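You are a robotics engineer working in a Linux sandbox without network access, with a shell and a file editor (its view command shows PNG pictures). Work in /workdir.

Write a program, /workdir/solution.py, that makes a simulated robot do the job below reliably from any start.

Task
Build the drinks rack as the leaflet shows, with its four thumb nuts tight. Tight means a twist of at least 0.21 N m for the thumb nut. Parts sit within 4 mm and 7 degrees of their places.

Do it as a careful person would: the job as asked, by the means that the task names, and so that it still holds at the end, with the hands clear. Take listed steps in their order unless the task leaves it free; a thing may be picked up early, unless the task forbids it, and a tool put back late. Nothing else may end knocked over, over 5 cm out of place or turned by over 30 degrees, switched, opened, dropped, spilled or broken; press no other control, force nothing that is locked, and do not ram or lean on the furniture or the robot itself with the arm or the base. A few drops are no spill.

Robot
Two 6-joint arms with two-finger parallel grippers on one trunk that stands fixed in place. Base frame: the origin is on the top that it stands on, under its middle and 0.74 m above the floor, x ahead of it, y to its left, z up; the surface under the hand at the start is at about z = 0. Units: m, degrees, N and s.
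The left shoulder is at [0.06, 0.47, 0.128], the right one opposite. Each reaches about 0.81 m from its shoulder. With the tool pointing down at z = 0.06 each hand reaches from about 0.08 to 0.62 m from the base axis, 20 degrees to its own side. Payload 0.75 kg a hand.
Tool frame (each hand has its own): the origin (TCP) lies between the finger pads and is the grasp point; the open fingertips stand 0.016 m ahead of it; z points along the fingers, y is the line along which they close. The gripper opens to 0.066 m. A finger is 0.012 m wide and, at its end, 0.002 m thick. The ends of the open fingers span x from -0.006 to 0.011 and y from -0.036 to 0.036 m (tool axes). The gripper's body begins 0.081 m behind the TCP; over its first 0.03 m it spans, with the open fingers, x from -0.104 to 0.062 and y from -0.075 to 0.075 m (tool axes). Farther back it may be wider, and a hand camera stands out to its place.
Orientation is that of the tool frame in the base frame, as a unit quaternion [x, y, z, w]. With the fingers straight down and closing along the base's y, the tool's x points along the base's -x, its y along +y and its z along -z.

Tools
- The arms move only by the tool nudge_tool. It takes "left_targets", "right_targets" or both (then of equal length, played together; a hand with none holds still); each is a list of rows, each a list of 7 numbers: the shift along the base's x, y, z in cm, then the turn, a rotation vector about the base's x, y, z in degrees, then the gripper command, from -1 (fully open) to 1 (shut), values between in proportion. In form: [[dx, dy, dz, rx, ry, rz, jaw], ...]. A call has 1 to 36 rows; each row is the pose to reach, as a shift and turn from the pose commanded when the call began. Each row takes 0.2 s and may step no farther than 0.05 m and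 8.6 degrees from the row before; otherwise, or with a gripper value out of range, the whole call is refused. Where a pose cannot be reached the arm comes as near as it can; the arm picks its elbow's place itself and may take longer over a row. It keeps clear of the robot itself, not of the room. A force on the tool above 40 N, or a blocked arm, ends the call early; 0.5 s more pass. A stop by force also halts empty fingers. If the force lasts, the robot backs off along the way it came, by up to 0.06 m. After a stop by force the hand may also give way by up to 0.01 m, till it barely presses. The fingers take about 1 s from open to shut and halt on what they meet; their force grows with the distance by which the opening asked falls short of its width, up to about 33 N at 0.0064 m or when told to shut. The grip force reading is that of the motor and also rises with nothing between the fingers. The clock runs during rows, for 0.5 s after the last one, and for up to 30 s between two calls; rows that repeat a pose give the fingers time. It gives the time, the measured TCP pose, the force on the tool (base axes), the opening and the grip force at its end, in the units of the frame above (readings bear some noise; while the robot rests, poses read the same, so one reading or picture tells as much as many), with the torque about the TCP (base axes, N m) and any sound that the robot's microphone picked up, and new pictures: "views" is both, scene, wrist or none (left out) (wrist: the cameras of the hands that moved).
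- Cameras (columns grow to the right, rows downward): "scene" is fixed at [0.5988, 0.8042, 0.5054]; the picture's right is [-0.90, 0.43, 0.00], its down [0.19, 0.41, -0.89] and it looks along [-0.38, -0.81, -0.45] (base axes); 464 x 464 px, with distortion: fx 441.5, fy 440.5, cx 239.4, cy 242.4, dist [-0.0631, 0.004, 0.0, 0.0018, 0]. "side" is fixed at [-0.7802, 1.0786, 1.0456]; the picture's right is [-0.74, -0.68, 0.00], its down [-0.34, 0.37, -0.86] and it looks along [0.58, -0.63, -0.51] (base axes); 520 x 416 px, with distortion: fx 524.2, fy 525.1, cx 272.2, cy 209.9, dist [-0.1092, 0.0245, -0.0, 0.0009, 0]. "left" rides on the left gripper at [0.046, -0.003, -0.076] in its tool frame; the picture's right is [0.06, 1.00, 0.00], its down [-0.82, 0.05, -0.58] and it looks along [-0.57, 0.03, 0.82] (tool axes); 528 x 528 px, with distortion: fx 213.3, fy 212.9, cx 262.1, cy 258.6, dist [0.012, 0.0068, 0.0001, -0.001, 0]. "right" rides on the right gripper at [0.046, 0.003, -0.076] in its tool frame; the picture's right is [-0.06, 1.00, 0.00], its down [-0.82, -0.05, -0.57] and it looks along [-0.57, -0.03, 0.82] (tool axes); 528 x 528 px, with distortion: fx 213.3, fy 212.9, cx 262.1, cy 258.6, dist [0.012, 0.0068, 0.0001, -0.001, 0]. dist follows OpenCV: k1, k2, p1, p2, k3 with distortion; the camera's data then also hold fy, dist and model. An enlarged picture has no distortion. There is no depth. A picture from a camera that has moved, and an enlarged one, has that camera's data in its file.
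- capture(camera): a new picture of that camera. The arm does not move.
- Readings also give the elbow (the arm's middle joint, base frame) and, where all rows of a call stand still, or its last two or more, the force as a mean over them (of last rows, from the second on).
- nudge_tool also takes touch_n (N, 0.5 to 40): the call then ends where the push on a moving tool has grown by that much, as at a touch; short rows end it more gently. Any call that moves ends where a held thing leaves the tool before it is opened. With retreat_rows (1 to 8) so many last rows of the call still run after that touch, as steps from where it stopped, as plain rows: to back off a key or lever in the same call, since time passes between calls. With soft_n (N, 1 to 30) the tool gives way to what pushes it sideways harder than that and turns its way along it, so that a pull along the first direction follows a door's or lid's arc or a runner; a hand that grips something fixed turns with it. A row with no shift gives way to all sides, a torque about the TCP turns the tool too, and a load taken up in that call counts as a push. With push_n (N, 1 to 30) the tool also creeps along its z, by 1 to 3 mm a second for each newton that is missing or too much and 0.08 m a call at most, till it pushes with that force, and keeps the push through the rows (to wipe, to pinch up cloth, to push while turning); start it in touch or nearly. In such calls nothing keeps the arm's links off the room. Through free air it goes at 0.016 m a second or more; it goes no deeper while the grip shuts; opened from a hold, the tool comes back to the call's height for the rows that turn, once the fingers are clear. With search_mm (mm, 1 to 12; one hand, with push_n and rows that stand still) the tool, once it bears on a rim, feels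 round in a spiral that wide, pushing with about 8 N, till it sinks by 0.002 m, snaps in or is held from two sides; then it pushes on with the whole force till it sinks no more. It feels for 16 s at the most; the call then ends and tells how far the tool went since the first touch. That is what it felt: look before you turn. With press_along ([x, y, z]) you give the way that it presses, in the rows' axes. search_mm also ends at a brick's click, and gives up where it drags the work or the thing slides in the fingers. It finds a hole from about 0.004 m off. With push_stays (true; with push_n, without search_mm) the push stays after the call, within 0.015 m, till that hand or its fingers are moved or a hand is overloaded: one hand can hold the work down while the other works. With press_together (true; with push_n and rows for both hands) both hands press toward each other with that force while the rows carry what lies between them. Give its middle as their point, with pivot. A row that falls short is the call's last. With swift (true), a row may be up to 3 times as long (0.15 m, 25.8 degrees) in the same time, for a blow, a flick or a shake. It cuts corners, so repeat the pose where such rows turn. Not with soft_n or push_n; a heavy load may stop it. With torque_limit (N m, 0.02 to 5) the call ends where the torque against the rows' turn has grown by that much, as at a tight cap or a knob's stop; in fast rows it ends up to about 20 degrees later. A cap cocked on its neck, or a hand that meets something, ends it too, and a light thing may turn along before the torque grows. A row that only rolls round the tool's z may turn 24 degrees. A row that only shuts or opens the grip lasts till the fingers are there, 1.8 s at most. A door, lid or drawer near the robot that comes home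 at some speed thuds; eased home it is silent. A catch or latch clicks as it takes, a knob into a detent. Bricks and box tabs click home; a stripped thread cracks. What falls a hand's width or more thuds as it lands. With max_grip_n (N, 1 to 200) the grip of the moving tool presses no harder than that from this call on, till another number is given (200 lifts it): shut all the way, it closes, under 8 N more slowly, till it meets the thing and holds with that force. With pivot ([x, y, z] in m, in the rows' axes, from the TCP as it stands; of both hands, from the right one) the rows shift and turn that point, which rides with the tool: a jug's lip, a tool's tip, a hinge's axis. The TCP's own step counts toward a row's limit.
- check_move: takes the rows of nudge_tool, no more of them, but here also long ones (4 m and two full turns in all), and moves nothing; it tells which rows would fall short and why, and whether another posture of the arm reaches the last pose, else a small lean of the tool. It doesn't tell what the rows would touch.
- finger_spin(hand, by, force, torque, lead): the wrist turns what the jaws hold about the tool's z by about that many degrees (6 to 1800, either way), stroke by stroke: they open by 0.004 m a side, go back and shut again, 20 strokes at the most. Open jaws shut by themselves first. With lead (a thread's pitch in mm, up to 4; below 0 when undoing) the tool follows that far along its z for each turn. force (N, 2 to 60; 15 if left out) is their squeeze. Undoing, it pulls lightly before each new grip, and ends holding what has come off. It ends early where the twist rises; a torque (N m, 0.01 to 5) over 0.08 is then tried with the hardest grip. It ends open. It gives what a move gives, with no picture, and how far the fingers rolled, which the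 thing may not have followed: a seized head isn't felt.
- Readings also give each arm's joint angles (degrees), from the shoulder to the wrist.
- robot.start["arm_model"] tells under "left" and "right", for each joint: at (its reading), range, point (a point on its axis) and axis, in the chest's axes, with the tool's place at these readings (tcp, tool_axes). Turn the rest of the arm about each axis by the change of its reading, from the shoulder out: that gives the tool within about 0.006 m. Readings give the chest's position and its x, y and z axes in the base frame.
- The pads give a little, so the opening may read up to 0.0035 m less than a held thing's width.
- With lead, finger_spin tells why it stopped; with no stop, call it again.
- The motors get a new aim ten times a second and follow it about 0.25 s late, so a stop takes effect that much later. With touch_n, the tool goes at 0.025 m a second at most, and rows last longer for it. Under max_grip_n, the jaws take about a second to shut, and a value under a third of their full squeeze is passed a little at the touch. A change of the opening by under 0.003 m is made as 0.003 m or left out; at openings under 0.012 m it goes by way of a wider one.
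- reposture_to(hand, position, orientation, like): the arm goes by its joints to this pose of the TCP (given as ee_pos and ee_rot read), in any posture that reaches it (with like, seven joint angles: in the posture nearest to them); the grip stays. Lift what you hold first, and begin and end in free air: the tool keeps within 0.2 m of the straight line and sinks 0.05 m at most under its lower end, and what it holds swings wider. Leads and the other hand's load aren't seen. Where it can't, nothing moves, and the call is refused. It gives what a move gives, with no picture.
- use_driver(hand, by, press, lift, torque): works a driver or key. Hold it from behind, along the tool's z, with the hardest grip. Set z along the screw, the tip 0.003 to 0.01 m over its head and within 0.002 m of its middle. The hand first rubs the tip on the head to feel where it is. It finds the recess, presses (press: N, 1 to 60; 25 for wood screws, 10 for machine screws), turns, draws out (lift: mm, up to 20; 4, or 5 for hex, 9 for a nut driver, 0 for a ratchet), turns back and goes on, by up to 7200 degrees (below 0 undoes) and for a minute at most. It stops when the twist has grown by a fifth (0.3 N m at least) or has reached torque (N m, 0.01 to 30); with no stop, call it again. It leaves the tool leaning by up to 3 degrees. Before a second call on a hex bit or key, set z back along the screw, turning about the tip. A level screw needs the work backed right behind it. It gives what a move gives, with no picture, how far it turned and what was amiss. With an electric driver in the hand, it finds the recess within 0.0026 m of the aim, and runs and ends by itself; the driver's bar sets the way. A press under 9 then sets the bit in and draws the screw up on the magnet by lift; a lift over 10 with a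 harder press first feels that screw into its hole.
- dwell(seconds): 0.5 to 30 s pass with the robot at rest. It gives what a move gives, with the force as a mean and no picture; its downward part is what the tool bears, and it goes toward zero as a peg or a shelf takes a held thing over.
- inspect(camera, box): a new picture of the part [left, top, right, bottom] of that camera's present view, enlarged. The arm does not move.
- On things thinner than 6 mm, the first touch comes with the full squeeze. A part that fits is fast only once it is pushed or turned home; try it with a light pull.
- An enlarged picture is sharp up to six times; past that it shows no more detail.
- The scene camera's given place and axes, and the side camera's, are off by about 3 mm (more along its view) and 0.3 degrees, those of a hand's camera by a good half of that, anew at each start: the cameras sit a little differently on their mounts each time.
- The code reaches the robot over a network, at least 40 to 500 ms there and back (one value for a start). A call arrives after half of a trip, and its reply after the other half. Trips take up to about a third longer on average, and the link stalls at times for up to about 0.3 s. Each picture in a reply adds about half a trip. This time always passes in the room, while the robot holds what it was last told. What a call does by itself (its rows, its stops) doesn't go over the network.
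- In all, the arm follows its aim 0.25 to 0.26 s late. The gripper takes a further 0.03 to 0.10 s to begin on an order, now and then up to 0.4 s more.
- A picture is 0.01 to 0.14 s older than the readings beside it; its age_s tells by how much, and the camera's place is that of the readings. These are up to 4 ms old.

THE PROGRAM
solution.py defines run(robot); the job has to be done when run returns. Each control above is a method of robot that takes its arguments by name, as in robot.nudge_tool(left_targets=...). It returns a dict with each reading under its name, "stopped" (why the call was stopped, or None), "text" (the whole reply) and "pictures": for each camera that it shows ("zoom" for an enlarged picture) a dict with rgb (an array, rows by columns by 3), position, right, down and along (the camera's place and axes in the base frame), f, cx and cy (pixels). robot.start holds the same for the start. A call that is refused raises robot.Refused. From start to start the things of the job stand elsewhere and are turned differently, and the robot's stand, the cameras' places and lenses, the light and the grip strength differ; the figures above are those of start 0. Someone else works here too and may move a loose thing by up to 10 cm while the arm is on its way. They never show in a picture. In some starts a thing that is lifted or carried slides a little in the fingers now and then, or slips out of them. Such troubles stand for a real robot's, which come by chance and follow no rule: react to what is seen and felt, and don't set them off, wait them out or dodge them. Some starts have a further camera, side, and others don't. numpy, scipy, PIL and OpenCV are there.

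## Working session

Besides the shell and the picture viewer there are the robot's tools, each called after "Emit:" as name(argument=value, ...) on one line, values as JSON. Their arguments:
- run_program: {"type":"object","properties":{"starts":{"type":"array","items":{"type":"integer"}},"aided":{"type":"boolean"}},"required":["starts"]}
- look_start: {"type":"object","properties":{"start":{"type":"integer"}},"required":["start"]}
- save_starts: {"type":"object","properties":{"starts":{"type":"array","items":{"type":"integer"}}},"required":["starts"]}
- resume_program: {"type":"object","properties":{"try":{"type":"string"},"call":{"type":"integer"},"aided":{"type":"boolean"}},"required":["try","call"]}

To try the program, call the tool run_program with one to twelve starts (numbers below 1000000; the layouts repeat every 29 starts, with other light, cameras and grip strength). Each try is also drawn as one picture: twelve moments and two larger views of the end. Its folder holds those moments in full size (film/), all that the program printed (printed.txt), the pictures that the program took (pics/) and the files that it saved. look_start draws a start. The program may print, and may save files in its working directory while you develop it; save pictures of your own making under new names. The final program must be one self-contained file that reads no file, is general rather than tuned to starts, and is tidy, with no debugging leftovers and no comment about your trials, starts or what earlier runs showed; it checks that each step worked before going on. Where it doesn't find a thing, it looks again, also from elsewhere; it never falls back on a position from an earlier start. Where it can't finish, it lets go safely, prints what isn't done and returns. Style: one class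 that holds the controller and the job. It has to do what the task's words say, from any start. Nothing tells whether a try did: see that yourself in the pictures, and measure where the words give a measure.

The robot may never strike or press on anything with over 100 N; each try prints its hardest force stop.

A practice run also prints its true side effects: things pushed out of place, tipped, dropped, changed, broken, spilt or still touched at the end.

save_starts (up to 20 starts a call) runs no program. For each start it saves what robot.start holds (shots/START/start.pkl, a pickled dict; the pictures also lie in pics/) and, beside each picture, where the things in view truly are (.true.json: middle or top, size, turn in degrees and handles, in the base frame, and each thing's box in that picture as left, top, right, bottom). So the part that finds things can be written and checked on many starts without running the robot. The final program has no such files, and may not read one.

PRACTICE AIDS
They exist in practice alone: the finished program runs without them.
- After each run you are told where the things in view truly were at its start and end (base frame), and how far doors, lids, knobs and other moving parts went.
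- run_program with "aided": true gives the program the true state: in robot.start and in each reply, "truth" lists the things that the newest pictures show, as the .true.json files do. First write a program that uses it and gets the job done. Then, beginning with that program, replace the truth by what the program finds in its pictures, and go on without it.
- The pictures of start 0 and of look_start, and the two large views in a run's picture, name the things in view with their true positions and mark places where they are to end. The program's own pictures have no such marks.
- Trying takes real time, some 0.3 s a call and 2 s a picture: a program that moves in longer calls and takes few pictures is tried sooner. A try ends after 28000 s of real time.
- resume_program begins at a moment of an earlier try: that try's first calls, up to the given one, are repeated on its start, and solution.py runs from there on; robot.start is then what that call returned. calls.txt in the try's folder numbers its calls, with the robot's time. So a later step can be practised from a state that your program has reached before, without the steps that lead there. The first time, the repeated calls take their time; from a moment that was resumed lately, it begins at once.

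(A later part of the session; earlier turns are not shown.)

```bash
cd /workdir && cat dev/job.py
```

```text
from skills import *


class Job(Skills):
    def __init__(self, robot):
        self.wake_up(robot)
        self.furnish()
        self.base, self.deck, self.tray, self.leaflet = map(self.new_thing, ('base', 'deck', 'tray', 'leaflet'))
        for kind, places in (('divider', TRAY_DIVIDERS), ('post', TRAY_POSTS), ('sign', [(0, 0)])):
            for at in places:
                self.new_thing(kind, pose(np.r_[at, 8] * MM), doubts(.5, .1, .3, .5), self.tray)
        for kind in TAG_COLOURS + ('nut',) * 4:
            self.new_thing(kind)
        self.deck_home = None
        self.write_steps()

    # ------------------------------------------------------------ the job

    def write_steps(self):
        base, deck = self.base, self.deck
        steps = ([(kind, base, (*at, FLOOR)) for kind, at in zip(TAG_COLOURS[:3], TAG_SLOTS)]
                 + [('divider', base, (*at, FLOOR)) for at in DIVIDER_SLOTS]
                 + [('post', base, (*at, FLOOR)) for at in CORNERS]
                 + [('check', base, (0, 0, 0)), ('deck', base, (0, 0, 153))]
                 + [('nut', deck, (*at, FLOOR + 6)) for at in CORNERS]
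                 + [('sign', deck, (*SIGN_SLOT, FLOOR))]
                 + [('divider', deck, (*at, FLOOR)) for at in DIVIDER_SLOTS]
                 + [(kind, deck, (*at, FLOOR)) for kind, at in zip(TAG_COLOURS[3:], TAG_SLOTS)]
                 + [('check', deck, (0, 0, 0))])
        self.steps = [Record(kind=kind, parent=parent, slot=pose(np.array(at) * MM), thing=None, done=False, tries=0)
                      for kind, parent, at in steps]

    def goals(self, step):
        turns = TURNS.get(step.kind, 2)
        return [self.where(step.parent) @ step.slot @ pose(axes=spin(2, 2 * np.pi * k / turns)) for k in range(turns)]

    def spare(self, kinds):
        return [thing for thing in self.everything
                if thing.kind in kinds and not any(thing is step.thing for step in self.steps)]

    def carry(self, thing, plan, parent):
        """Takes a thing to the planned place on parent, or on the table."""
        self.log('PLAN', thing.kind, plan.take.arm.name, plan.put.arm.name, 'tilt', plan.take.grip.tilt, round(plan.take.grip.width, 3), round(plan.cost, 1), parent is None, self.where(thing)[:3, 3] * 1000, plan.place[:3, 3] * 1000)
        thing.errand = Record(arm=plan.put.arm, parent=parent, slot=inverse(self.where(parent)) @ plan.place)
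        try:
            self.park(self.other(plan.take.arm))
            self.pick(plan.take.arm, thing, plan.take.grip)
            if plan.put.arm is not plan.take.arm:
                self.hand_over(thing, plan)
            self.put(plan.put.arm, thing, parent, thing.errand.slot)
        except Exception:
            plan.put.grip.cost += .7
            raise

    def find(self, things):
        """Makes sure that it is known where the things are, and which way up."""
        self.survey(things)
        for thing in things:
            if thing.fallen:
                self.examine(thing)

    def bring_forward(self):
        """Takes the small parts that the rack is going to hide to the table's front."""
        for thing in self.spare(SMALL):
            self.find([thing])
            x, y, _ = (inverse(self.base.T) @ self.where(thing))[:3, 3]
            if x > .05 and abs(y) < .2:
                plan = self.plan(thing, list(islice(self.halts(thing), 72)))
                if plan is not None:
                    self.carry(thing, plan, None)

    def fetch(self, step):
        """Takes a spare part to the step's place, or to a halt on its way there."""
        spare = self.spare([step.kind])
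        self.find([step.parent] + spare)
        slots = [inverse(self.where(step.parent)) @ goal for goal in self.goals(step)]
        for thing in spare:
            if thing.parent is step.parent and any(self.sits(thing, slot) for slot in slots):
                thing.errand.slot = next(slot for slot in slots if self.sits(thing, slot))
                self.confirm(thing)
                step.thing = thing
                return
        for group in filter(None, ([thing for thing in spare if self.out_of_order(thing)], spare)):
            plans = [(plan, thing) for thing in group if (plan := self.plan(thing, self.goals(step))) is not None]
            if plans:
                break
            if self.move_aside(group[self.random.integers(len(group))]):
                return
        else:
            raise RuntimeError(f'the {name_of(step)} is out of reach')
        plan, thing = min(plans, key=lambda entry: entry[0].cost)
        self.carry(thing, plan, None if plan.halt else step.parent)
        if not plan.halt:
            step.thing = thing

    def on_rack(self, thing):
        """Whether a spare part lies on the rack, where it is in the way."""
        return (np.abs((inverse(self.base.T) @ self.where(thing))[:2, 3]) < self.base.shape.high[:2]).all()

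    def out_of_order(self, thing):
        """Whether a spare part lies where or as it shouldn't, so that it is to be taken first."""
        return self.on_rack(thing) or thing.parent is None and (thing.kind not in SMALL or thing.T[2, 2] < .9)

    def clear_rack(self):
        """Takes the deck, if it has fallen among the lower parts, by way of the posts back to where it lay."""
        deck = self.deck
        self.find([deck])
        if deck.parent is None and self.on_rack(deck):
            seats = self.goals(next(step for step in self.steps if step.kind == 'deck'))
            for goals, parent in ((seats, self.base), ([self.deck_home], None)):
                plan = self.plan(deck, goals)
                if plan is not None:
                    self.carry(deck, plan, None if plan.halt else parent)
        elif self.deck_home is None:
            self.deck_home = deck.T

    def check(self, parent):
        """Looks over the parts that stand on a plate, and takes up the step of any that has left its place again."""
        for step in self.steps:
            if step.parent is parent and step.done and step.kind not in ('check', 'deck', 'nut'):
                thing = step.thing
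                self.believe(thing, thing.errand.slot, SEATED, parent)
                near = [arm for arm in self.arms if self.seen(arm, self.where(arm), thing) > .4
                        and np.linalg.norm((self.camera(arm) - self.where(thing))[:3, 3]) < .3]
                step.thing, step.done = None, False
                self.confirm(thing, near[0] if near else None)
                step.thing, step.done = thing, True

    def carry_out(self, step):
        if step.kind == 'check':
            self.clear_rack()
            if step.parent is self.deck or self.deck.parent is None:
                self.check(step.parent)
            step.done = True
            return
        if step.kind == 'post':
            self.bring_forward()
        if step.thing is None or step.thing.T is None:
            step.thing = None
            self.fetch(step)
        if step.thing is not None:
            if step.kind == 'nut':
                self.tighten(step.thing.errand.arm, step.thing)
            step.done = True

    def recover(self):
        """After a mishap: puts back what a hand holds, draws the hands back and doubts where the plates are."""
        for arm in self.arms:
            thing = self.held(arm)
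            try:
                if thing is not None:
                    self.put(arm, thing, *thing.origin)
            except Exception as trouble:
                self.log('TROUBLE in recovery', trouble)
                print(f'The {name_of(thing)} cannot be put back: {trouble}.')
            try:
                if self.held(arm) is not None:
                    self.lower(arm, thing)
                if self.clearance(arm, arm.q, self.obstacles(arm), arm.width) < .02 or arm.opening < .01:
                    self.let_go(arm)
            except Exception as trouble:
                self.log('TROUBLE in recovery', trouble)
                print(f'The {arm.name} hand cannot draw back: {trouble}.')
                arm.lost = True
        for thing in (self.base, self.tray):
            if thing.T is not None:
                self.loosen(thing, doubts(2, 0, 0, 1))
        for step in self.steps:
            if step.kind == 'check' and self.deck.fallen:
                step.done = False

    def build(self):
        """Goes through the leaflet's steps in order, trying each again until it has worked."""
        surveyed = False
        while (step := next((step for step in self.steps if not step.done), None)) and step.tries < 14:
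            step.tries += 1
            try:
                if not surveyed:
                    surveyed = True
                    self.survey(self.everything, thorough=True)
                self.carry_out(step)
            except Exception as trouble:
                self.log('TROUBLE', trouble)
                print(f'Trying again: {trouble}.')
                self.recover()
            if step.done:
                self.caution = 0
                self.log('step')
        for arm in self.arms:
            try:
                self.park(arm)
            except Exception as trouble:
                print(f'The {arm.name} hand stays where it is: {trouble}.')
        left = [f'{name_of(step)} on the {step.parent.kind}' for step in self.steps if not step.done]
        print('Not done: ' + ', '.join(left) + '.' if left else 'The rack is built.')
```

```bash
cd /workdir && cat dev/core.py
```

```text
from sight import *

# ---------------------------------------------------------------- the arms' figures

JOINT_LOW = np.array([-150, -60, -69, -140, 14, -168]) * DEG
JOINT_HIGH = np.array([150, 66, 80, 140, 122, 168]) * DEG
STIFFNESS = np.array([43, 265, 227, 10.4, 37, 10.4])
FULL_OPEN = .066
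# What is estimated for each arm: joint offsets, the stand's place, the camera's mount, and
# joint offsets that hold only near the present posture.
OFFSET, STAND, MOUNT, LOCAL = slice(0, 6), slice(6, 12), slice(12, 18), slice(18, 24)
ARM_DOUBT = np.r_[np.array([1, 1, 1, 2.5, 2.5, 2.5]) * DEG, [5 * MM, 4 * MM, 2 * MM], [.35 * DEG] * 3,
                  [2 * MM] * 3, [.2 * DEG] * 3, np.array([.04, .04, .05, .12, .12, .12]) * DEG]
# A joint trails its command by: bias + direction * (friction + rubbing * |torque|) + give * torque.
TRAIL = np.array([[0, .26, 0, 0], [0, .15, .08, 0], [0, .35, 0, 0], [0, .13, 0, 0], [0, .1, 0, 0],
                  [0, .28, 0, 0]]) * DEG
TRAIL_DOUBT = np.array([[.1, .1, 0, 0], [.6, .12, .03, .15], [.5, .1, 0, .1], [.3, .06, 0, 1], [.3, .06, 0, .6],
                        [.1, .1, 0, 0]]) * DEG


def doubts(across, height, tilt, yaw):
    """Standard deviations of a pose, given in mm and degrees."""
    return np.array([across * MM, across * MM, height * MM, tilt * DEG, tilt * DEG, yaw * DEG])


def name_of(item):
    return f'{item.kind} tag' if item.kind in TAG_COLOURS else item.kind


def middle_of(thing):
    return (thing.shape.low + thing.shape.high) / 2


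def carry_over(T, centre):
    """Turns a small twist in the frame T into a twist about centre in the outer frame."""
    R, A = T[:3, :3], np.zeros((6, 6))
    A[:3, :3] = A[3:, 3:] = R
    A[:3, 3:] = np.cross(R.T, centre - T[:3, 3]).T
    return A


class Core:
    def wake_up(self, robot):
        self.robot = robot
        self.everything, self.caution = [], 0
        self.doubt = np.zeros((0, 0))
        self.left, self.right = self.arms = [self.new_arm(name) for name in ('left', 'right')]
        self.take_readings(robot.start)
        for arm in self.arms:
            picture = robot.start['pictures'][arm.name]
            arm.mount = inverse(pose(arm.shoulder) @ links(arm.q)[6]) @ self.camera_pose(picture)
            arm.lens = Record(f=picture['f'], centre=np.array([picture['cx'], picture['cy']]),
                              size=len(picture['rgb']))
            arm.seen_at = arm.q

    def log(self, *a):
        pass

    # ------------------------------------------------------------ what is believed

    def new_states(self, deviations):
        start = len(self.doubt)
        self.doubt = np.pad(self.doubt, (0, len(deviations)))
        self.doubt[start:, start:] = np.diag(deviations ** 2)
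        return np.arange(start, len(self.doubt))

    def new_arm(self, name):
        start = self.robot.start
        shoulder = np.add(start['chest position'], start['arm_model'][name]['point'][1])
        return Record(name=name, kind='arm', shoulder=shoulder, shape=SHAPES['grasp'], T=None, aim=None, rest=None,
                      lost=True, errors=np.zeros(len(ARM_DOUBT)), states=self.new_states(ARM_DOUBT), opening=FULL_OPEN,
                      fingers_seen=False, casts=[], idle=[.07], trail=TRAIL.copy(),
                      trail_doubt=np.array([np.diag(row ** 2) for row in TRAIL_DOUBT]))

    def new_thing(self, kind, T=None, deviations=np.zeros(6), parent=None):
        thing = Record(kind=kind, shape=SHAPES[kind], states=self.new_states(np.zeros(6)), parent=None, T=None,
                       last=None, errand=None, fallen=False)
        self.everything.append(thing)
        if T is not None:
            self.believe(thing, T, deviations, parent)
        return thing

    @property
    def things(self):
        """The things whose place is known."""
        return [thing for thing in self.everything if self.known(thing)]

    def known(self, thing):
        return thing is None or thing.kind == 'arm' or thing.T is not None and self.known(thing.parent)

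    def believe(self, thing, T, deviations, parent=None, frame=None):
        """Sets a thing at T in its parent, forgetting what was known of its pose."""
        thing.T, thing.parent = T, parent
        self.doubt[thing.states] = self.doubt[:, thing.states] = 0
        self.loosen(thing, deviations, frame)

    def loosen(self, thing, deviations, frame=None):
        """Adds to the doubt on a thing's pose; the deviations hold in frame (the parent's axes at the thing)."""
        A = carry_over(inverse(thing.T) @ (pose(thing.T[:3, 3]) if frame is None else frame), np.zeros(3))
        self.doubt[np.ix_(thing.states, thing.states)] += A * deviations ** 2 @ A.T

    def lose(self, thing, fallen=False):
        thing.last, thing.T, thing.parent = self.where(thing), None, None
        thing.fallen |= bool(fallen)

    def held(self, arm):
        return next((thing for thing in self.things if thing.parent is arm), None)

    @staticmethod
    def holds(arm):
        return max(arm.grip.width - 4.5 * MM, MM) < arm.width < arm.grip.width + 3 * MM

    def where(self, thing):
        if thing is None:
            return np.eye(4)
        return self.frames(thing, thing.q)[6] if thing.kind == 'arm' else self.where(thing.parent) @ thing.T

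    def family(self, thing):
        """The thing with all that stands on it, or an arm with what it holds."""
        return [thing] + [t for child in self.things if child.parent is thing for t in self.family(child)]

    @staticmethod
    def stand(arm):
        return pose(arm.shoulder) @ twist(arm.errors[STAND])

    def frames(self, arm, q):
        """Where the links and the tool truly are when the joints read q."""
        return self.stand(arm) @ np.array(links(q + arm.errors[OFFSET] + arm.errors[LOCAL]))

    def posture(self, arm, T, margin=0.):
        """The joint readings that truly bring the tool to T, or None if it is out of reach."""
        q = joints_for(inverse(self.stand(arm)) @ T)
        if q is not None:
            q = q - arm.errors[OFFSET] - arm.errors[LOCAL]
            if (q > JOINT_LOW + margin).all() and (q < JOINT_HIGH - margin).all():
                return q
        return None

    def sensitivity(self, thing, centre):
        """How a thing or a tool moves (a twist about centre) with each of the estimated figures."""
        J = np.zeros((6, len(self.doubt)))
        while thing is not None and thing.kind != 'arm':
            J[:, thing.states] = carry_over(self.where(thing), centre)
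            thing = thing.parent
        if thing is not None:
            joints = np.array([carry_over(T, centre)[:, 3 + axis]
                               for T, axis in zip(self.frames(thing, thing.q), JOINT_AXES)]).T
            J[:, thing.states[OFFSET]] = J[:, thing.states[LOCAL]] = joints
            J[:, thing.states[STAND]] = carry_over(self.stand(thing), centre)
        return J

    # ------------------------------------------------------------ seeing

    @staticmethod
    def camera_pose(picture):
        U, _, V = np.linalg.svd(np.c_[picture['right'], picture['down'], picture['along']])
        return pose(picture['position'], U @ V)

    def camera(self, arm, tool=None):
        return (self.where(arm) if tool is None else tool) @ arm.mount @ twist(arm.errors[MOUNT])

    def photograph(self, arm, points=None, border=.012):
        """A picture of the hand's camera, enlarged to show the given points."""
        size = arm.lens.size
        box = [0, 0, size, size]
        if points is not None:
            points = apply(inverse(self.camera(arm)), points)
            points[:, 2] = np.maximum(points[:, 2], .02)
            pixels, extra = project(arm.lens, points), arm.lens.f * border / points[:, 2:]
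            low, high = np.clip((pixels - extra).min(0), 0, size), np.clip((pixels + extra).max(0), 0, size)
            side = int(np.clip((high - low).max(), size / 4, size))
            corner = np.clip((low + high - side) / 2, 0, size - side).astype(int)
            box = [*corner.tolist(), *(corner + side).tolist()]
        picture = self.robot.inspect(camera=arm.name, box=box)['pictures']['zoom']
        q = joints_for(pose(-arm.shoulder) @ self.camera_pose(picture) @ inverse(arm.mount))
        arm.q = arm.q if q is None else q
        for each in self.arms:
            self.fade(each)
        view = Record(arm=arm, f=picture['f'], centre=np.array([picture['cx'], picture['cy']]),
                      size=np.array(picture['rgb'].shape[1::-1]), up=self.camera(arm)[2, :3],
                      image=cv2.GaussianBlur(picture['rgb'].astype(np.float32), (0, 0), .6) + 8)
        self.log('picture', view, picture)
        return view

    def fade(self, arm):
        """Forgets the local joint offsets as far as the arm has moved since the last picture."""
        keep, local = np.exp(-np.abs(arm.q - arm.seen_at).sum() / .5), arm.states[LOCAL]
        arm.seen_at = arm.q
        arm.errors[LOCAL] *= keep
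        self.doubt[local] *= keep
        self.doubt[:, local] *= keep
        self.doubt[local, local] += (1 - keep ** 2) * ARM_DOUBT[LOCAL] ** 2

    def other(self, arm):
        return self.right if arm is self.left else self.left

    def scene(self, arm, tool=None):
        """All known shapes in the frame of this hand's camera: the things first, then its own fingers."""
        other, tool = self.other(arm), self.where(arm) if tool is None else tool
        shapes = [(thing.shape, self.where(thing)) for thing in self.things]
        shapes += [(FINGERS[side], T @ pose((0, side * hand.width / 2, 0)))
                   for hand, T in ((arm, tool), (other, self.where(other))) for side in (-1, 1)]
        shapes += [(SHAPES['table'], np.eye(4)), (SHAPES['hand'], self.where(other))]
        to_camera = inverse(self.camera(arm, tool))
        return [(form, to_camera @ T) for form, T in shapes]

    def compare(self, view, thing):
        """Matches a thing with what stands on it, or the hand's own fingertips, to the picture."""
        arm, camera = view.arm, self.camera(view.arm)
        centre = apply(self.where(thing), middle_of(thing))
        J = self.sensitivity(thing, centre) - self.sensitivity(arm, centre)
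        J[:, arm.states[MOUNT]] -= carry_over(camera, centre)
        J = carry_over(pose(axes=camera[:3, :3].T), np.zeros(3)) @ J
        doubt = J @ self.doubt @ J.T + np.diag(doubts(.15, .25, .08, .08) ** 2)
        group = self.family(thing)
        which = [k for k, t in enumerate(self.things + [arm, arm]) if any(t is member for member in group)]
        fit = match(view, self.scene(arm), which, apply(inverse(camera), centre), doubt)
        fit.J, fit.doubt, fit.T = J, doubt, thing.T
        fit.surprise = np.sqrt(fit.step @ np.linalg.solve(doubt, fit.step))
        return fit

    def accept(self, fit):
        """Corrects all beliefs by a match."""
        prior = np.linalg.inv(fit.doubt)
        gain = self.doubt @ fit.J.T @ prior
        self.doubt -= gain @ (fit.doubt - np.linalg.inv(fit.information + prior)) @ gain.T
        self.doubt = (self.doubt + self.doubt.T) / 2
        change = gain @ fit.step
        for arm in self.arms:
            arm.errors += change[arm.states]
        for thing in self.things:
            thing.T = thing.T @ twist(change[thing.states])

    def measure(self, view, thing, guesses=(), least=.6, count=12, enough=1.):
        """Looks for a thing where it is believed to be, and at the guesses. True if the picture shows it."""
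        believed, best, thing.astray = thing.T, None, True
        for thing.T in (believed, *guesses):
            fit = self.compare(view, thing)
            fit.good = fit.score > least and fit.count >= count and fit.surprise < 6
            thing.astray &= fit.score < .35 and fit.count >= count
            self.log('measure', view, thing, fit)
            if fit.good and (best is None or fit.score > best.score + .02):
                best = fit
                if fit.score > enough:
                    break
        thing.T = believed if best is None else best.T
        if best is not None:
            self.accept(best)
        return best is not None

    # ------------------------------------------------------------ moving

    def take_readings(self, reply):
        for arm in self.arms:
            axes = Rotation.from_quat(reply[arm.name + '_ee_rot']).as_matrix()
            q = joints_for(pose(np.array(reply[arm.name + '_ee_pos']) - arm.shoulder, axes))
            arm.q = arm.q if q is None else q
            arm.width = reply[arm.name + '_gripper_width']
            arm.squeeze = reply[arm.name + '_finger_force']  # LOG
        self.reply = reply

    def reposture(self, arm, q):
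        """Goes to q by an absolute command, after which the commanded pose is known again."""
        T = pose(arm.shoulder) @ links(q)[6]
        mirror = -1 if arm is self.left else 1
        like = np.array([mirror * q[0], q[1], 0, q[2] + np.pi / 2, mirror * q[3], q[4], mirror * q[5]]) / DEG
        self.take_readings(self.robot.reposture_to(
            hand=arm.name, position=T[:3, 3].tolist(), orientation=Rotation.from_matrix(T[:3, :3]).as_quat().tolist(),
            like=like.tolist()))
        arm.aim, arm.rest, arm.lost = q, q, False

    @staticmethod
    def trail_terms(q, direction):
        torque = gravity(q)
        return np.c_[np.ones(6), direction, direction * np.abs(torque), torque - [0, 3, 3.8, 0, 0, 0]]

    def resting_aim(self, arm, q=None):
        """The command that holds the arm at q, or where it is, with no joint straining against its friction."""
        q = arm.q if q is None else q
        return q + (arm.trail * self.trail_terms(q, np.zeros(6))).sum(1)

    @staticmethod
    def targets(origin, postures, opening):
        """Rows for the robot's tools: the shifts and turns from the posture origin to the postures."""
        origin = links(origin)[6]
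        return [[*(100 * (T - origin)[:3, 3]).tolist(), *(turn_of(T @ inverse(origin)) / DEG).tolist(),
                 1 - 2 * opening / FULL_OPEN] for T in (links(q)[6] for q in postures)]

    def play(self, arm, aims, **options):
        """Sends the commanded postures as rows. False if the arm was stopped on its way."""
        if arm.aim is None:
            arm.aim, arm.lost = self.resting_aim(arm), True
        rows, last = [], arm.aim
        for aim in aims:
            count, widest = 1, 8 * DEG if (aim - last)[:5].any() else 22 * DEG
            while True:
                poses = [links(last + (aim - last) * k / count)[6] for k in range(count + 1)]
                steps = np.array([np.r_[(b - a)[:3, 3], turn_of(b @ inverse(a))] for a, b in zip(poses, poses[1:])])
                size = max(np.linalg.norm(steps[:, :3], axis=1).max() / .045,
                           np.linalg.norm(steps[:, 3:], axis=1).max() / widest)
                if size < 1:
                    break
                count = int(count * size) + 1
            rows += [last + (aim - last) * (k + 1) / count for k in range(count)]
            last = aim
        while rows:
            targets = list(takewhile(lambda row: np.linalg.norm(row[3:6]) < 160,
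                                     self.targets(arm.aim, rows[:36], arm.opening)))
            reply = self.robot.nudge_tool(**{arm.name + '_targets': targets}, views='none', **options)
            self.take_readings(reply)
            arm.aim, rows = rows[len(targets) - 1], rows[len(targets):]
            self.log('reply', arm, reply)
            stopped = reply['stopped'] or 'out of reach' in reply['text']
            if "robot's body" in reply['text']:
                self.caution = min(self.caution + 3 * MM, 15 * MM)
            if stopped:
                arm.aim = None
                self.take_readings(self.robot.dwell(seconds=1))
                arm.rest = self.resting_aim(arm)
            thing = self.held(arm)
            if thing is not None and not self.holds(arm):
                self.lose(thing, fallen=True)
                raise RuntimeError(f'the {name_of(thing)} slipped out of the fingers')
            if stopped:
                return False
        return True

    def follow(self, arm, path, push=None, free=True):
        """Moves through the postures of path, leading each joint by what it is expected to trail.

        With push, the tool presses with that force at the end."""
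        start, last, aims, direction = arm.q, arm.q, [], np.zeros(6)
        for q in path:
            direction = np.clip(direction + (q - last) / (.04 * DEG), -1, 1)
            terms, last = self.trail_terms(q, direction), q
            aims.append(q + (arm.trail * terms).sum(1))
        if push is not None:
            lead = jacobian(last)[:3].T @ push / STIFFNESS
            aims += [aims[-1] + lead * share for share in (.5, 1, 1)]
        arm.rest = self.resting_aim(arm, last)
        if not self.play(arm, aims):
            return False
        if push is not None:
            arm.rest = self.resting_aim(arm)
        elif free:
            self.log('trail', arm, last, direction)
            for j in np.flatnonzero(np.abs(direction) == 1):
                doubt = arm.trail_doubt[j]
                doubt[0, 0] += (.04 * DEG) ** 2 + (.25 * DEG) ** 2 * min(np.abs(last - start).sum(), 1)
                gain = doubt @ terms[j] / (terms[j] @ doubt @ terms[j] + (.1 * DEG) ** 2)
                arm.trail[j] += gain * np.clip(last[j] - arm.q[j], -3 * DEG, 3 * DEG)
                doubt -= np.outer(gain, terms[j] @ doubt)
        return True
```

```bash
cd /workdir && cat dev/sight.py dev/shapes.py
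```

```text
from shapes import *

# ---------------------------------------------------------------- matching shapes to pictures
# A scene is a list of (shape, pose in the camera's frame).

POINT_GAP = 6
CONTRAST = np.array([[1 / 3, 1 / 3, 1 / 3], [1.2, -1.2, 0], [.7, .7, -1.4]], np.float32).T


def project(view, points):
    return points[..., :2] / points[..., 2:] * view.f + view.centre


def rays(view, pixels):
    pixels = np.asarray(pixels, float)
    return np.concatenate([(pixels - view.centre) / view.f, np.ones(pixels.shape[:-1] + (1,))], -1)


def cast(scene, directions, up):
    """Depth, shaded colour and scene index of what each ray meets first."""
    count = len(directions)
    depth, colour, who = np.full(count, np.inf), np.full((count, 3), np.nan), np.full(count, -1)
    for k, (form, T) in enumerate(scene):
        eye, way = -T[:3, 3] @ T[:3, :3], directions @ T[:3, :3] + 1e-9
        a, b = (form.low - 1e-4 - eye) / way, (form.high + 1e-4 - eye) / way
        near, far = np.minimum(a, b).max(1), np.maximum(a, b).min(1)
        i = np.flatnonzero((near < far) & (far > 0) & (near < depth))
        if not len(i):
            continue
        slope = (way[i] @ form.planes[:, :3].T).astype(np.float32)
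        slope[slope == 0] = 1e-12
        reach = (form.planes[:, 3] - form.planes[:, :3] @ eye).astype(np.float32) / slope
        entry = np.where(slope < 0, reach, -np.inf)
        near = np.maximum.reduceat(entry, form.first, 1)
        far = np.minimum.reduceat(np.where(slope < 0, np.inf, reach), form.first, 1)
        near[(near > far) | (near <= 0)] = np.inf
        hit = near.min(1) < depth[i]
        face = np.where(form.owner == near[hit].argmin(1)[:, None], entry[hit], -np.inf).argmax(1)
        light = .6 + .4 * np.clip(form.planes[face, :3] @ (up @ T[:3, :3]), 0, 1)
        depth[i[hit]], colour[i[hit]], who[i[hit]] = near[hit].min(1), form.colours[face] * light[:, None], k
    return depth, colour, who


def outline(view, scene, which, most=2400):
    """Points on the edges of the shapes `which` that should show, with the contrast expected across each."""
    found = []
    for k in which:
        form, T = scene[k]
        front = (form.planes[:, :3] @ (-T[:3, 3] @ T[:3, :3]) > form.planes[:, 3])[form.faces]
        normals = form.planes[form.faces, :3] @ T[:3, :3].T
        bend = (normals[:, 0] * normals[:, 1]).sum(1)
        shown = front.any(1) & (~front.all(1) | (bend < .85))
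        ends, crease, corner = apply(T, form.edges[shown]), front.all(1)[shown], normals[shown].sum(1)
        run = ends[:, 1] - ends[:, 0]
        outward = unit(np.where(crease[:, None], corner, np.cross(ends[:, 0], run)))
        outward *= np.sign((outward * corner).sum(1))[:, None]
        inset = form.rounding[shown, None] * (outward - corner / (1 + bend[shown, None]))
        count = np.linalg.norm(run, axis=1) * view.f / np.maximum(ends[:, :, 2].mean(1), .05) / POINT_GAP
        count = np.clip(count, 1, 150).astype(int)
        j = np.repeat(np.arange(len(ends)), count)
        share = (np.arange(count.sum()) - np.repeat(np.cumsum(count) - count, count) + .5) / count[j]
        found.append(np.c_[ends[j, 0] + share[:, None] * run[j], run[j], inset[j], crease[j], np.full(len(j), k)])
    found = np.concatenate(found)
    found = found[found[:, 2] > .02]
    pixels = project(view, found[:, :3])
    inside = np.flatnonzero(((pixels > 3) & (pixels < view.size - 4)).all(1))
    inside = inside[np.linspace(0, len(inside) - 1, min(len(inside), most)).astype(int)]
    points, run, inset, crease, owner = np.split(found[inside], [3, 6, 9, 10], 1)
    pixels = pixels[inside]
    across = unit((project(view, points + 1e-3 * run) - pixels)[:, ::-1] * [-1, 1])
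    depth, colour, who = cast(scene, rays(view, np.r_[pixels - 1.5 * across, pixels + 1.5 * across, pixels]), view.up)
    before, after, _ = np.log(colour.reshape(3, -1, 3) + 8)
    change = (after - before) @ CONTRAST
    strength = np.linalg.norm(change, axis=1)
    keep = ((depth.reshape(3, -1)[2] > points[:, 2] - 5e-4) & (strength > .15)
            & (who.reshape(3, -1)[:2] == owner[:, 0]).any(0))
    points = (points + inset)[keep]
    return Record(points=points, pixels=project(view, points), across=across[keep], change=unit(change[keep]),
                  strength=np.maximum(strength[keep], .25), crease=crease[keep, 0] > 0)


def edge_peaks(view, edge, reach):
    """Offsets and weights of the matching colour steps across each outline point."""
    steps = np.arange(-reach - 3, reach + 4)
    along, profile = edge.across[:, ::-1] * [1, -1], 0
    for k in range(-2, 3):
        at = ((edge.pixels + k * along)[:, None] + steps[:, None] * edge.across[:, None]).astype(np.float32)
        profile = profile + cv2.remap(view.image, at[..., 0], at[..., 1], cv2.INTER_LINEAR,
                                      borderMode=cv2.BORDER_REPLICATE)
    rise = 2 * (profile[:, 3:-1] - profile[:, 1:-3]) / (profile[:, 4:] + profile[:, :-4])
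    rise = np.einsum('psc,pc->ps', rise, edge.change @ CONTRAST.T)
    rise = np.maximum(rise, -rise * np.where(edge.crease, .7, .25)[:, None])
    a, b, c = rise[:, :-2], rise[:, 1:-1], rise[:, 2:]
    offset = steps[3:-3] + np.clip(.5 * (a - c) / np.minimum(a - 2 * b + c, -1e-6), -.5, .5)
    return offset, np.where((b >= a) & (b > c) & (b > .05), np.minimum(b / (.4 * edge.strength[:, None]), 1), 0)


def slide(view, edge, centre, doubt):
    """The likeliest pixels of the outline: each of a few bendings that doubt allows is slid over the picture."""
    root = np.linalg.cholesky(doubt)
    motion = image_motion(view, edge.points, centre) @ root
    shift = motion.mean(0)
    reach = float(np.clip(3 * np.linalg.norm(shift, axis=1).max(), 6, 110))
    stride = max(1, round(reach / 18))
    _, sizes, modes = np.linalg.svd((motion - shift).reshape(-1, 6) / np.sqrt(len(motion)), full_matrices=False)
    counts = np.minimum((sizes[:2] / max(stride, 1.5)).astype(int), (3, 2))
    image = np.log(cv2.GaussianBlur(view.image, (0, 0), .7 * stride + .3)[::stride, ::stride]) @ CONTRAST
    reach = int(reach / stride)
    pad = reach + 40
    slopes = np.pad(np.dstack([cv2.Sobel(image, -1, 1, 0, scale=.25), cv2.Sobel(image, -1, 0, 1, scale=.25)]),
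                    ((pad, pad), (pad, pad), (0, 0)))
    some = np.linspace(0, len(edge.pixels) - 1, min(len(edge.pixels), 150)).astype(int)
    weights = (np.c_[edge.change * edge.across[:, :1], edge.change * edge.across[:, 1:]]
               / (.25 * edge.strength[:, None]))[some].astype(np.float32)
    against = np.where(edge.crease[some], .6, -.3).astype(np.float32)
    moves = stride * np.dstack(np.meshgrid(*[np.arange(-reach, reach + 1)] * 2))
    spread = np.linalg.inv(shift @ shift.T + 9 * np.eye(2))
    places = []
    for amounts in product(*[np.arange(-n, n + 1) * 2.6 / (n + .5) for n in counts]):
        pixels = project(view, apply(twist(root @ (amounts @ modes[:2]), centre), edge.points))
        cells = np.clip(np.round(pixels[some] / stride).astype(int) + pad, reach, len(slopes) - reach - 1)
        score = np.array([slopes[y - reach:y + reach + 1, x - reach:x + reach + 1] @ w
                          for (x, y), w in zip(cells, weights)]).clip(-1, 1)
        score = np.where(score > 0, score, -score * against[:, None, None]).mean(0)
        score -= .012 * (((moves @ spread) * moves).sum(2) + np.dot(amounts, amounts))
        best = np.unravel_index(score.argmax(), score.shape)
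        places.append((score[best], pixels + moves[best]))
    return [pixels for _, pixels in sorted(places, key=lambda place: -place[0])[:4]]


def image_motion(view, points, centre):
    """How the pixels of points change with a twist about centre."""
    J = np.zeros((len(points), 2, 3))
    J[:, 0, 0] = J[:, 1, 1] = 1
    J[:, :, 2] = -points[:, :2] / points[:, 2:]
    J *= view.f / points[:, 2, None, None]
    return np.concatenate([J, np.cross((points - centre)[:, None], J)], 2)


def match(view, scene, which, centre, doubt):
    """The twist about centre, of covariance doubt, that lays the shapes `which` on the picture.

    Also gives the information that the picture holds on it, and the share of the outline that was found."""
    prior, first = np.linalg.inv(doubt), outline(view, scene, which)
    best = Record(step=np.zeros(6), information=0 * prior, score=0., count=len(first.points))
    best.edge = first  # LOG
    if best.count < 12:
        return best
    J = image_motion(view, first.points, centre)
    reach = 3 * np.sqrt(np.einsum('pia,ab,pib->pi', J, doubt, J).mean(0).max())
    for goal in slide(view, first, centre, doubt) + [None] if reach > 8 else [None]:
        M, edge = np.eye(4), first
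        for _ in range(3 * (goal is not None)):
            points = apply(M, first.points)
            J = image_motion(view, points, centre).reshape(-1, 6)
            pull = J.T @ (goal - project(view, points)).ravel() / len(points) - prior @ untwist(M, centre)
            M = twist(np.linalg.solve(J.T @ J / len(points) + prior, pull), centre) @ M
        for stage, widths in enumerate(((6, 4, 2.5) if reach > 8 else (4, 2.5), (2, 1.3, .8))):
            if stage or goal is not None:
                edge = outline(view, [(form, M @ T if k in which else T) for k, (form, T) in enumerate(scene)], which)
            if len(edge.points) < 12:
                break
            rest, each = apply(inverse(M), edge.points), np.arange(len(edge.points))
            offset, quality = edge_peaks(view, edge, int(3 * widths[0]) + 1)
            for width in np.repeat(widths, 3):
                points = apply(M, rest)
                miss = offset - ((project(view, points) - edge.pixels) * edge.across).sum(1)[:, None]
                weight = quality / (1 + (miss / width) ** 2 / 2) ** 2
                miss, weight = miss[each, weight.argmax(1)], weight.max(1)
                J = (image_motion(view, points, centre) * edge.across[:, :, None]).sum(1)
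                scaled = weight / (max(width, 1) ** 2 * max(1, len(weight) / 100))
                information = J.T @ (scaled[:, None] * J)
                pull = J.T @ (scaled * miss) - prior @ untwist(M, centre)
                M = twist(np.linalg.solve(information + prior, pull), centre) @ M
        else:
            found = (np.abs(miss) < max(1.2, .35 * MM * view.f / points[:, 2].mean())) & (weight > .1)
            if found.mean() > best.score:
                best = Record(step=untwist(M, centre), information=information, score=found.mean(), count=len(miss))
                best.edge, edge.found, edge.at = edge, found, project(view, apply(M, rest))  # LOG
            if best.score > .8:
                break
    return best
from geom import *

# ---------------------------------------------------------------- shapes (lengths in mm)

COLOURS = dict(table=(97, 115, 102), plate=(160, 161, 173), card=(163, 159, 155), wood=(145, 126, 100),
               nut=(50, 50, 50), divider=(170, 117, 124), red=(160, 72, 62), orange=(165, 110, 52),
               yellow=(178, 158, 57), green=(69, 130, 76), blue=(57, 92, 142), purple=(108, 82, 138),
               post=(150, 150, 163), sign=(175, 168, 162), wall=(88, 88, 95), stud=(120, 118, 118),
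               hole=(18, 18, 18), finger=(45, 45, 45), stripe=(57, 62, 115), unknown=(np.nan,) * 3)


def solid(corners, colour, rounding=0.):
    """A convex solid: its face planes, and its edges with the two faces that meet in each."""
    corners = np.asarray(corners, float) * MM
    hull = ConvexHull(corners)
    _, first, face = np.unique(np.round(hull.equations, 6) + 0., axis=0, return_index=True, return_inverse=True)
    face = face.ravel()
    edges = np.array([(*np.delete(triangle, k), face[i], face[j]) for i, triangle in enumerate(hull.simplices)
                      for k, j in enumerate(hull.neighbors[i]) if face[i] < face[j]])
    return Record(planes=hull.equations[first] * [1, 1, 1, -1], edges=corners[edges[:, :2]], faces=edges[:, 2:],
                  colours=np.tile(COLOURS[colour], (len(first), 1)), corners=corners,
                  rounding=np.full(len(edges), rounding * MM))


def block(x, y, size_x, size_y, foot, top, colour, rounding=0.):
    return [solid([(x + a * size_x / 2, y + b * size_y / 2, z) for a in (-1, 1) for b in (-1, 1)
                   for z in (foot, top)], colour, rounding)]


def disc(x, y, width, foot, top, colour, sides=12):
    radius = width / (1 + np.cos(np.pi / sides))
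    return [solid([(x + radius * np.cos(a), y + radius * np.sin(a), z)
                   for a in np.arange(sides) * 2 * np.pi / sides for z in (foot, top)], colour)]


def spokes(*drums):
    """Bars that, set down four times at 45 degrees, fill eight-sided drums (width, foot, top)."""
    return [block(0, 0, width, .42 * width, foot, top, 'unknown') for width, foot, top in drums]


def socket(x, y, size_x, size_y, foot, height, rim=1.5, chamfer=2.):
    """Four walls, 3 mm thick, with a chamfered mouth."""
    top = foot + height
    cut = ((0, foot), (0, top), (rim, top), (3, top - chamfer), (3, foot))
    return [solid([(x + a * (size_x / 2 - inset), y + b * (size_y / 2 - inset), z) for a, b in ends
                   for inset, z in cut], 'wall')
            for ends in (((-1, -1), (-1, 1)), ((1, -1), (1, 1)), ((-1, -1), (1, -1)), ((-1, 1), (1, 1)))]


def shape(*pieces):
    """Joins pieces (lists of solids) into one shape; each piece also gives one box to keep clear of."""
    solids = [s for piece in pieces for s in piece]
    counts = [len(s.planes) for s in solids]
    first = np.cumsum([0] + counts[:-1])
    bounds = np.array([(c.min(0), c.max(0)) for c in (np.concatenate([s.corners for s in p]) for p in pieces)])
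    joined = {key: np.concatenate([vars(s)[key] for s in solids])
              for key in ('planes', 'edges', 'colours', 'corners', 'rounding')}
    return Record(**joined, faces=np.concatenate([s.faces + k for s, k in zip(solids, first)]), first=first,
                  owner=np.repeat(np.arange(len(solids)), counts), boxes=bounds,
                  low=bounds[:, 0].min(0), high=bounds[:, 1].max(0))


FLOOR = 18
TAG_COLOURS = ('green', 'blue', 'purple', 'red', 'orange', 'yellow')
TAG_SLOTS = [(-63, y) for y in (86, 0, -86)]
DIVIDER_SLOTS = [(2, y) for y in (43, -43)]
CORNERS = [(56, 145), (-56, 145), (56, -145), (-56, -145)]
SIGN_SLOT = (64, 0)
TRAY_DIVIDERS = [(-110, y) for y in (78, 26, -26, -78)]
TRAY_POSTS = [(90, y) for y in (87, 29, -29, -87)]
BAYS = ([socket(*at, 19, 43, FLOOR, 8) for at in TAG_SLOTS] + [socket(*at, 87, 12, FLOOR, 12) for at in DIVIDER_SLOTS])
POST_MARKS = [block(0, 0, *size, z, z + 10, 'nut')[0] for z in range(25, 126, 20) for size in ((20.2, 6), (6, 20.2))]
SHAPES = dict(
    clutter=shape(block(400, 0, 500, 1100, 0, 190, 'unknown')),
    heap=shape(block(0, 0, 200, 400, -400, 65, 'unknown')),
    table=shape(block(300, 0, 900, 1400, -20, 0, 'table')),
    room=shape(block(300, -680, 1600, 100, 0, 900, 'unknown'), block(750, 0, 100, 1600, 0, 900, 'unknown'),
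               block(400, 900, 700, 560, 0, 150, 'unknown')),
    base=shape(block(0, 0, 150, 324, 4, FLOOR, 'plate'), *BAYS,
               *[socket(*at, 26.8, 26.8, FLOOR, 28, 1, 3) for at in CORNERS]),
    deck=shape(block(0, 0, 150, 324, FLOOR - 3, FLOOR, 'plate'), *BAYS, socket(*SIGN_SLOT, 12, 157, FLOOR, 12),
               *[block(x, 0, 3, 324, 0, FLOOR - 3, 'plate') for x in (-73.5, 73.5)],
               *[disc(*at, 7.6, FLOOR - 3.05, FLOOR + .05, 'hole') for at in CORNERS]),
    tray=shape(block(-25, 0, 290, 230, 0, 8, 'wood'), socket(0, 0, 13, 159, 8, 10),
               *[socket(*at, 89, 13, 8, 10) for at in TRAY_DIVIDERS],
               *[socket(*at, 28.8, 28.8, 8, 22, 1, 3) for at in TRAY_POSTS]),
    leaflet=shape(block(2, 0, 4, 428, 0, 306, 'card')),
    easel=shape(block(70, 0, 140, 428, 0, 306, 'unknown')),
    pedestal=shape(*spokes((200, 0, 9), (132, 9, 78), (108, 78, 165))),
    housing=shape(block(-135, 0, 140, 130, 0, 58, 'unknown')),
    foot=shape(*spokes((104, 0, 46), (84, 46, 62), (66, 62, 100))),
    mast=shape(disc(0, 0, 40, 0, 800, 'unknown', 8)),
    hand=shape(block(0, 0, 56, 152, -114, -80, 'unknown'), block(-65, 0, 100, 56, -140, -88, 'unknown'),
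               block(46, 0, 40, 48, -108, -66, 'unknown'), disc(0, 0, 84, -245, -114, 'unknown', 8)),
    grasp=shape(block(3, 0, 18, 76, 0, 16, 'unknown')),
    divider=shape(block(0, 0, 80, 5, 0, 50, 'divider', 1)),
    post=shape(block(0, 0, 20, 20, 0, 150, 'post', 1) + POST_MARKS, disc(0, 0, 5.8, 150, 166, 'stud', 8)),
    sign=shape(block(0, 0, 5, 150, 0, 60, 'sign', .5) + block(-2.5, 0, .1, 149, 54, 59.5, 'stripe')),
    nut=shape(disc(0, 0, 28.3, 4, 16, 'nut', 20) + disc(0, 0, 18, 0, 4, 'nut') + disc(0, 0, 6.7, -.05, 16.05, 'hole')),
    **{colour: shape(block(0, 0, 11.6, 35.6, 0, 30, colour, 1)) for colour in TAG_COLOURS})
KNUCKLE = [(x, y, 1) for x in (11.6, -5.8) for y in (1.3, 8.1)]
FINGER = [(KNUCKLE + [(x, y, z) for x, z in ((9, 16), (-2, 15.5)) for y in (0, 2.3)], 'finger'),
          (KNUCKLE + [(21, 5, -40), (21.5, 24, -42), (-21, 6.5, -61), (-21, 28, -61), (22, 5, -61), (22, 28, -61)],
           'unknown'),
          ([(x, y, z) for x, z in ((20, -42), (25, -44), (28, -50), (28, -60), (18, -82), (-22, -82), (-21, -61))
            for y in (4.5, 29)], 'unknown')]
FINGERS = {side: shape(*[[solid(np.array(corners) * [1, side, 1], colour)] for corners, colour in FINGER])
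           for side in (-1, 1)}
```

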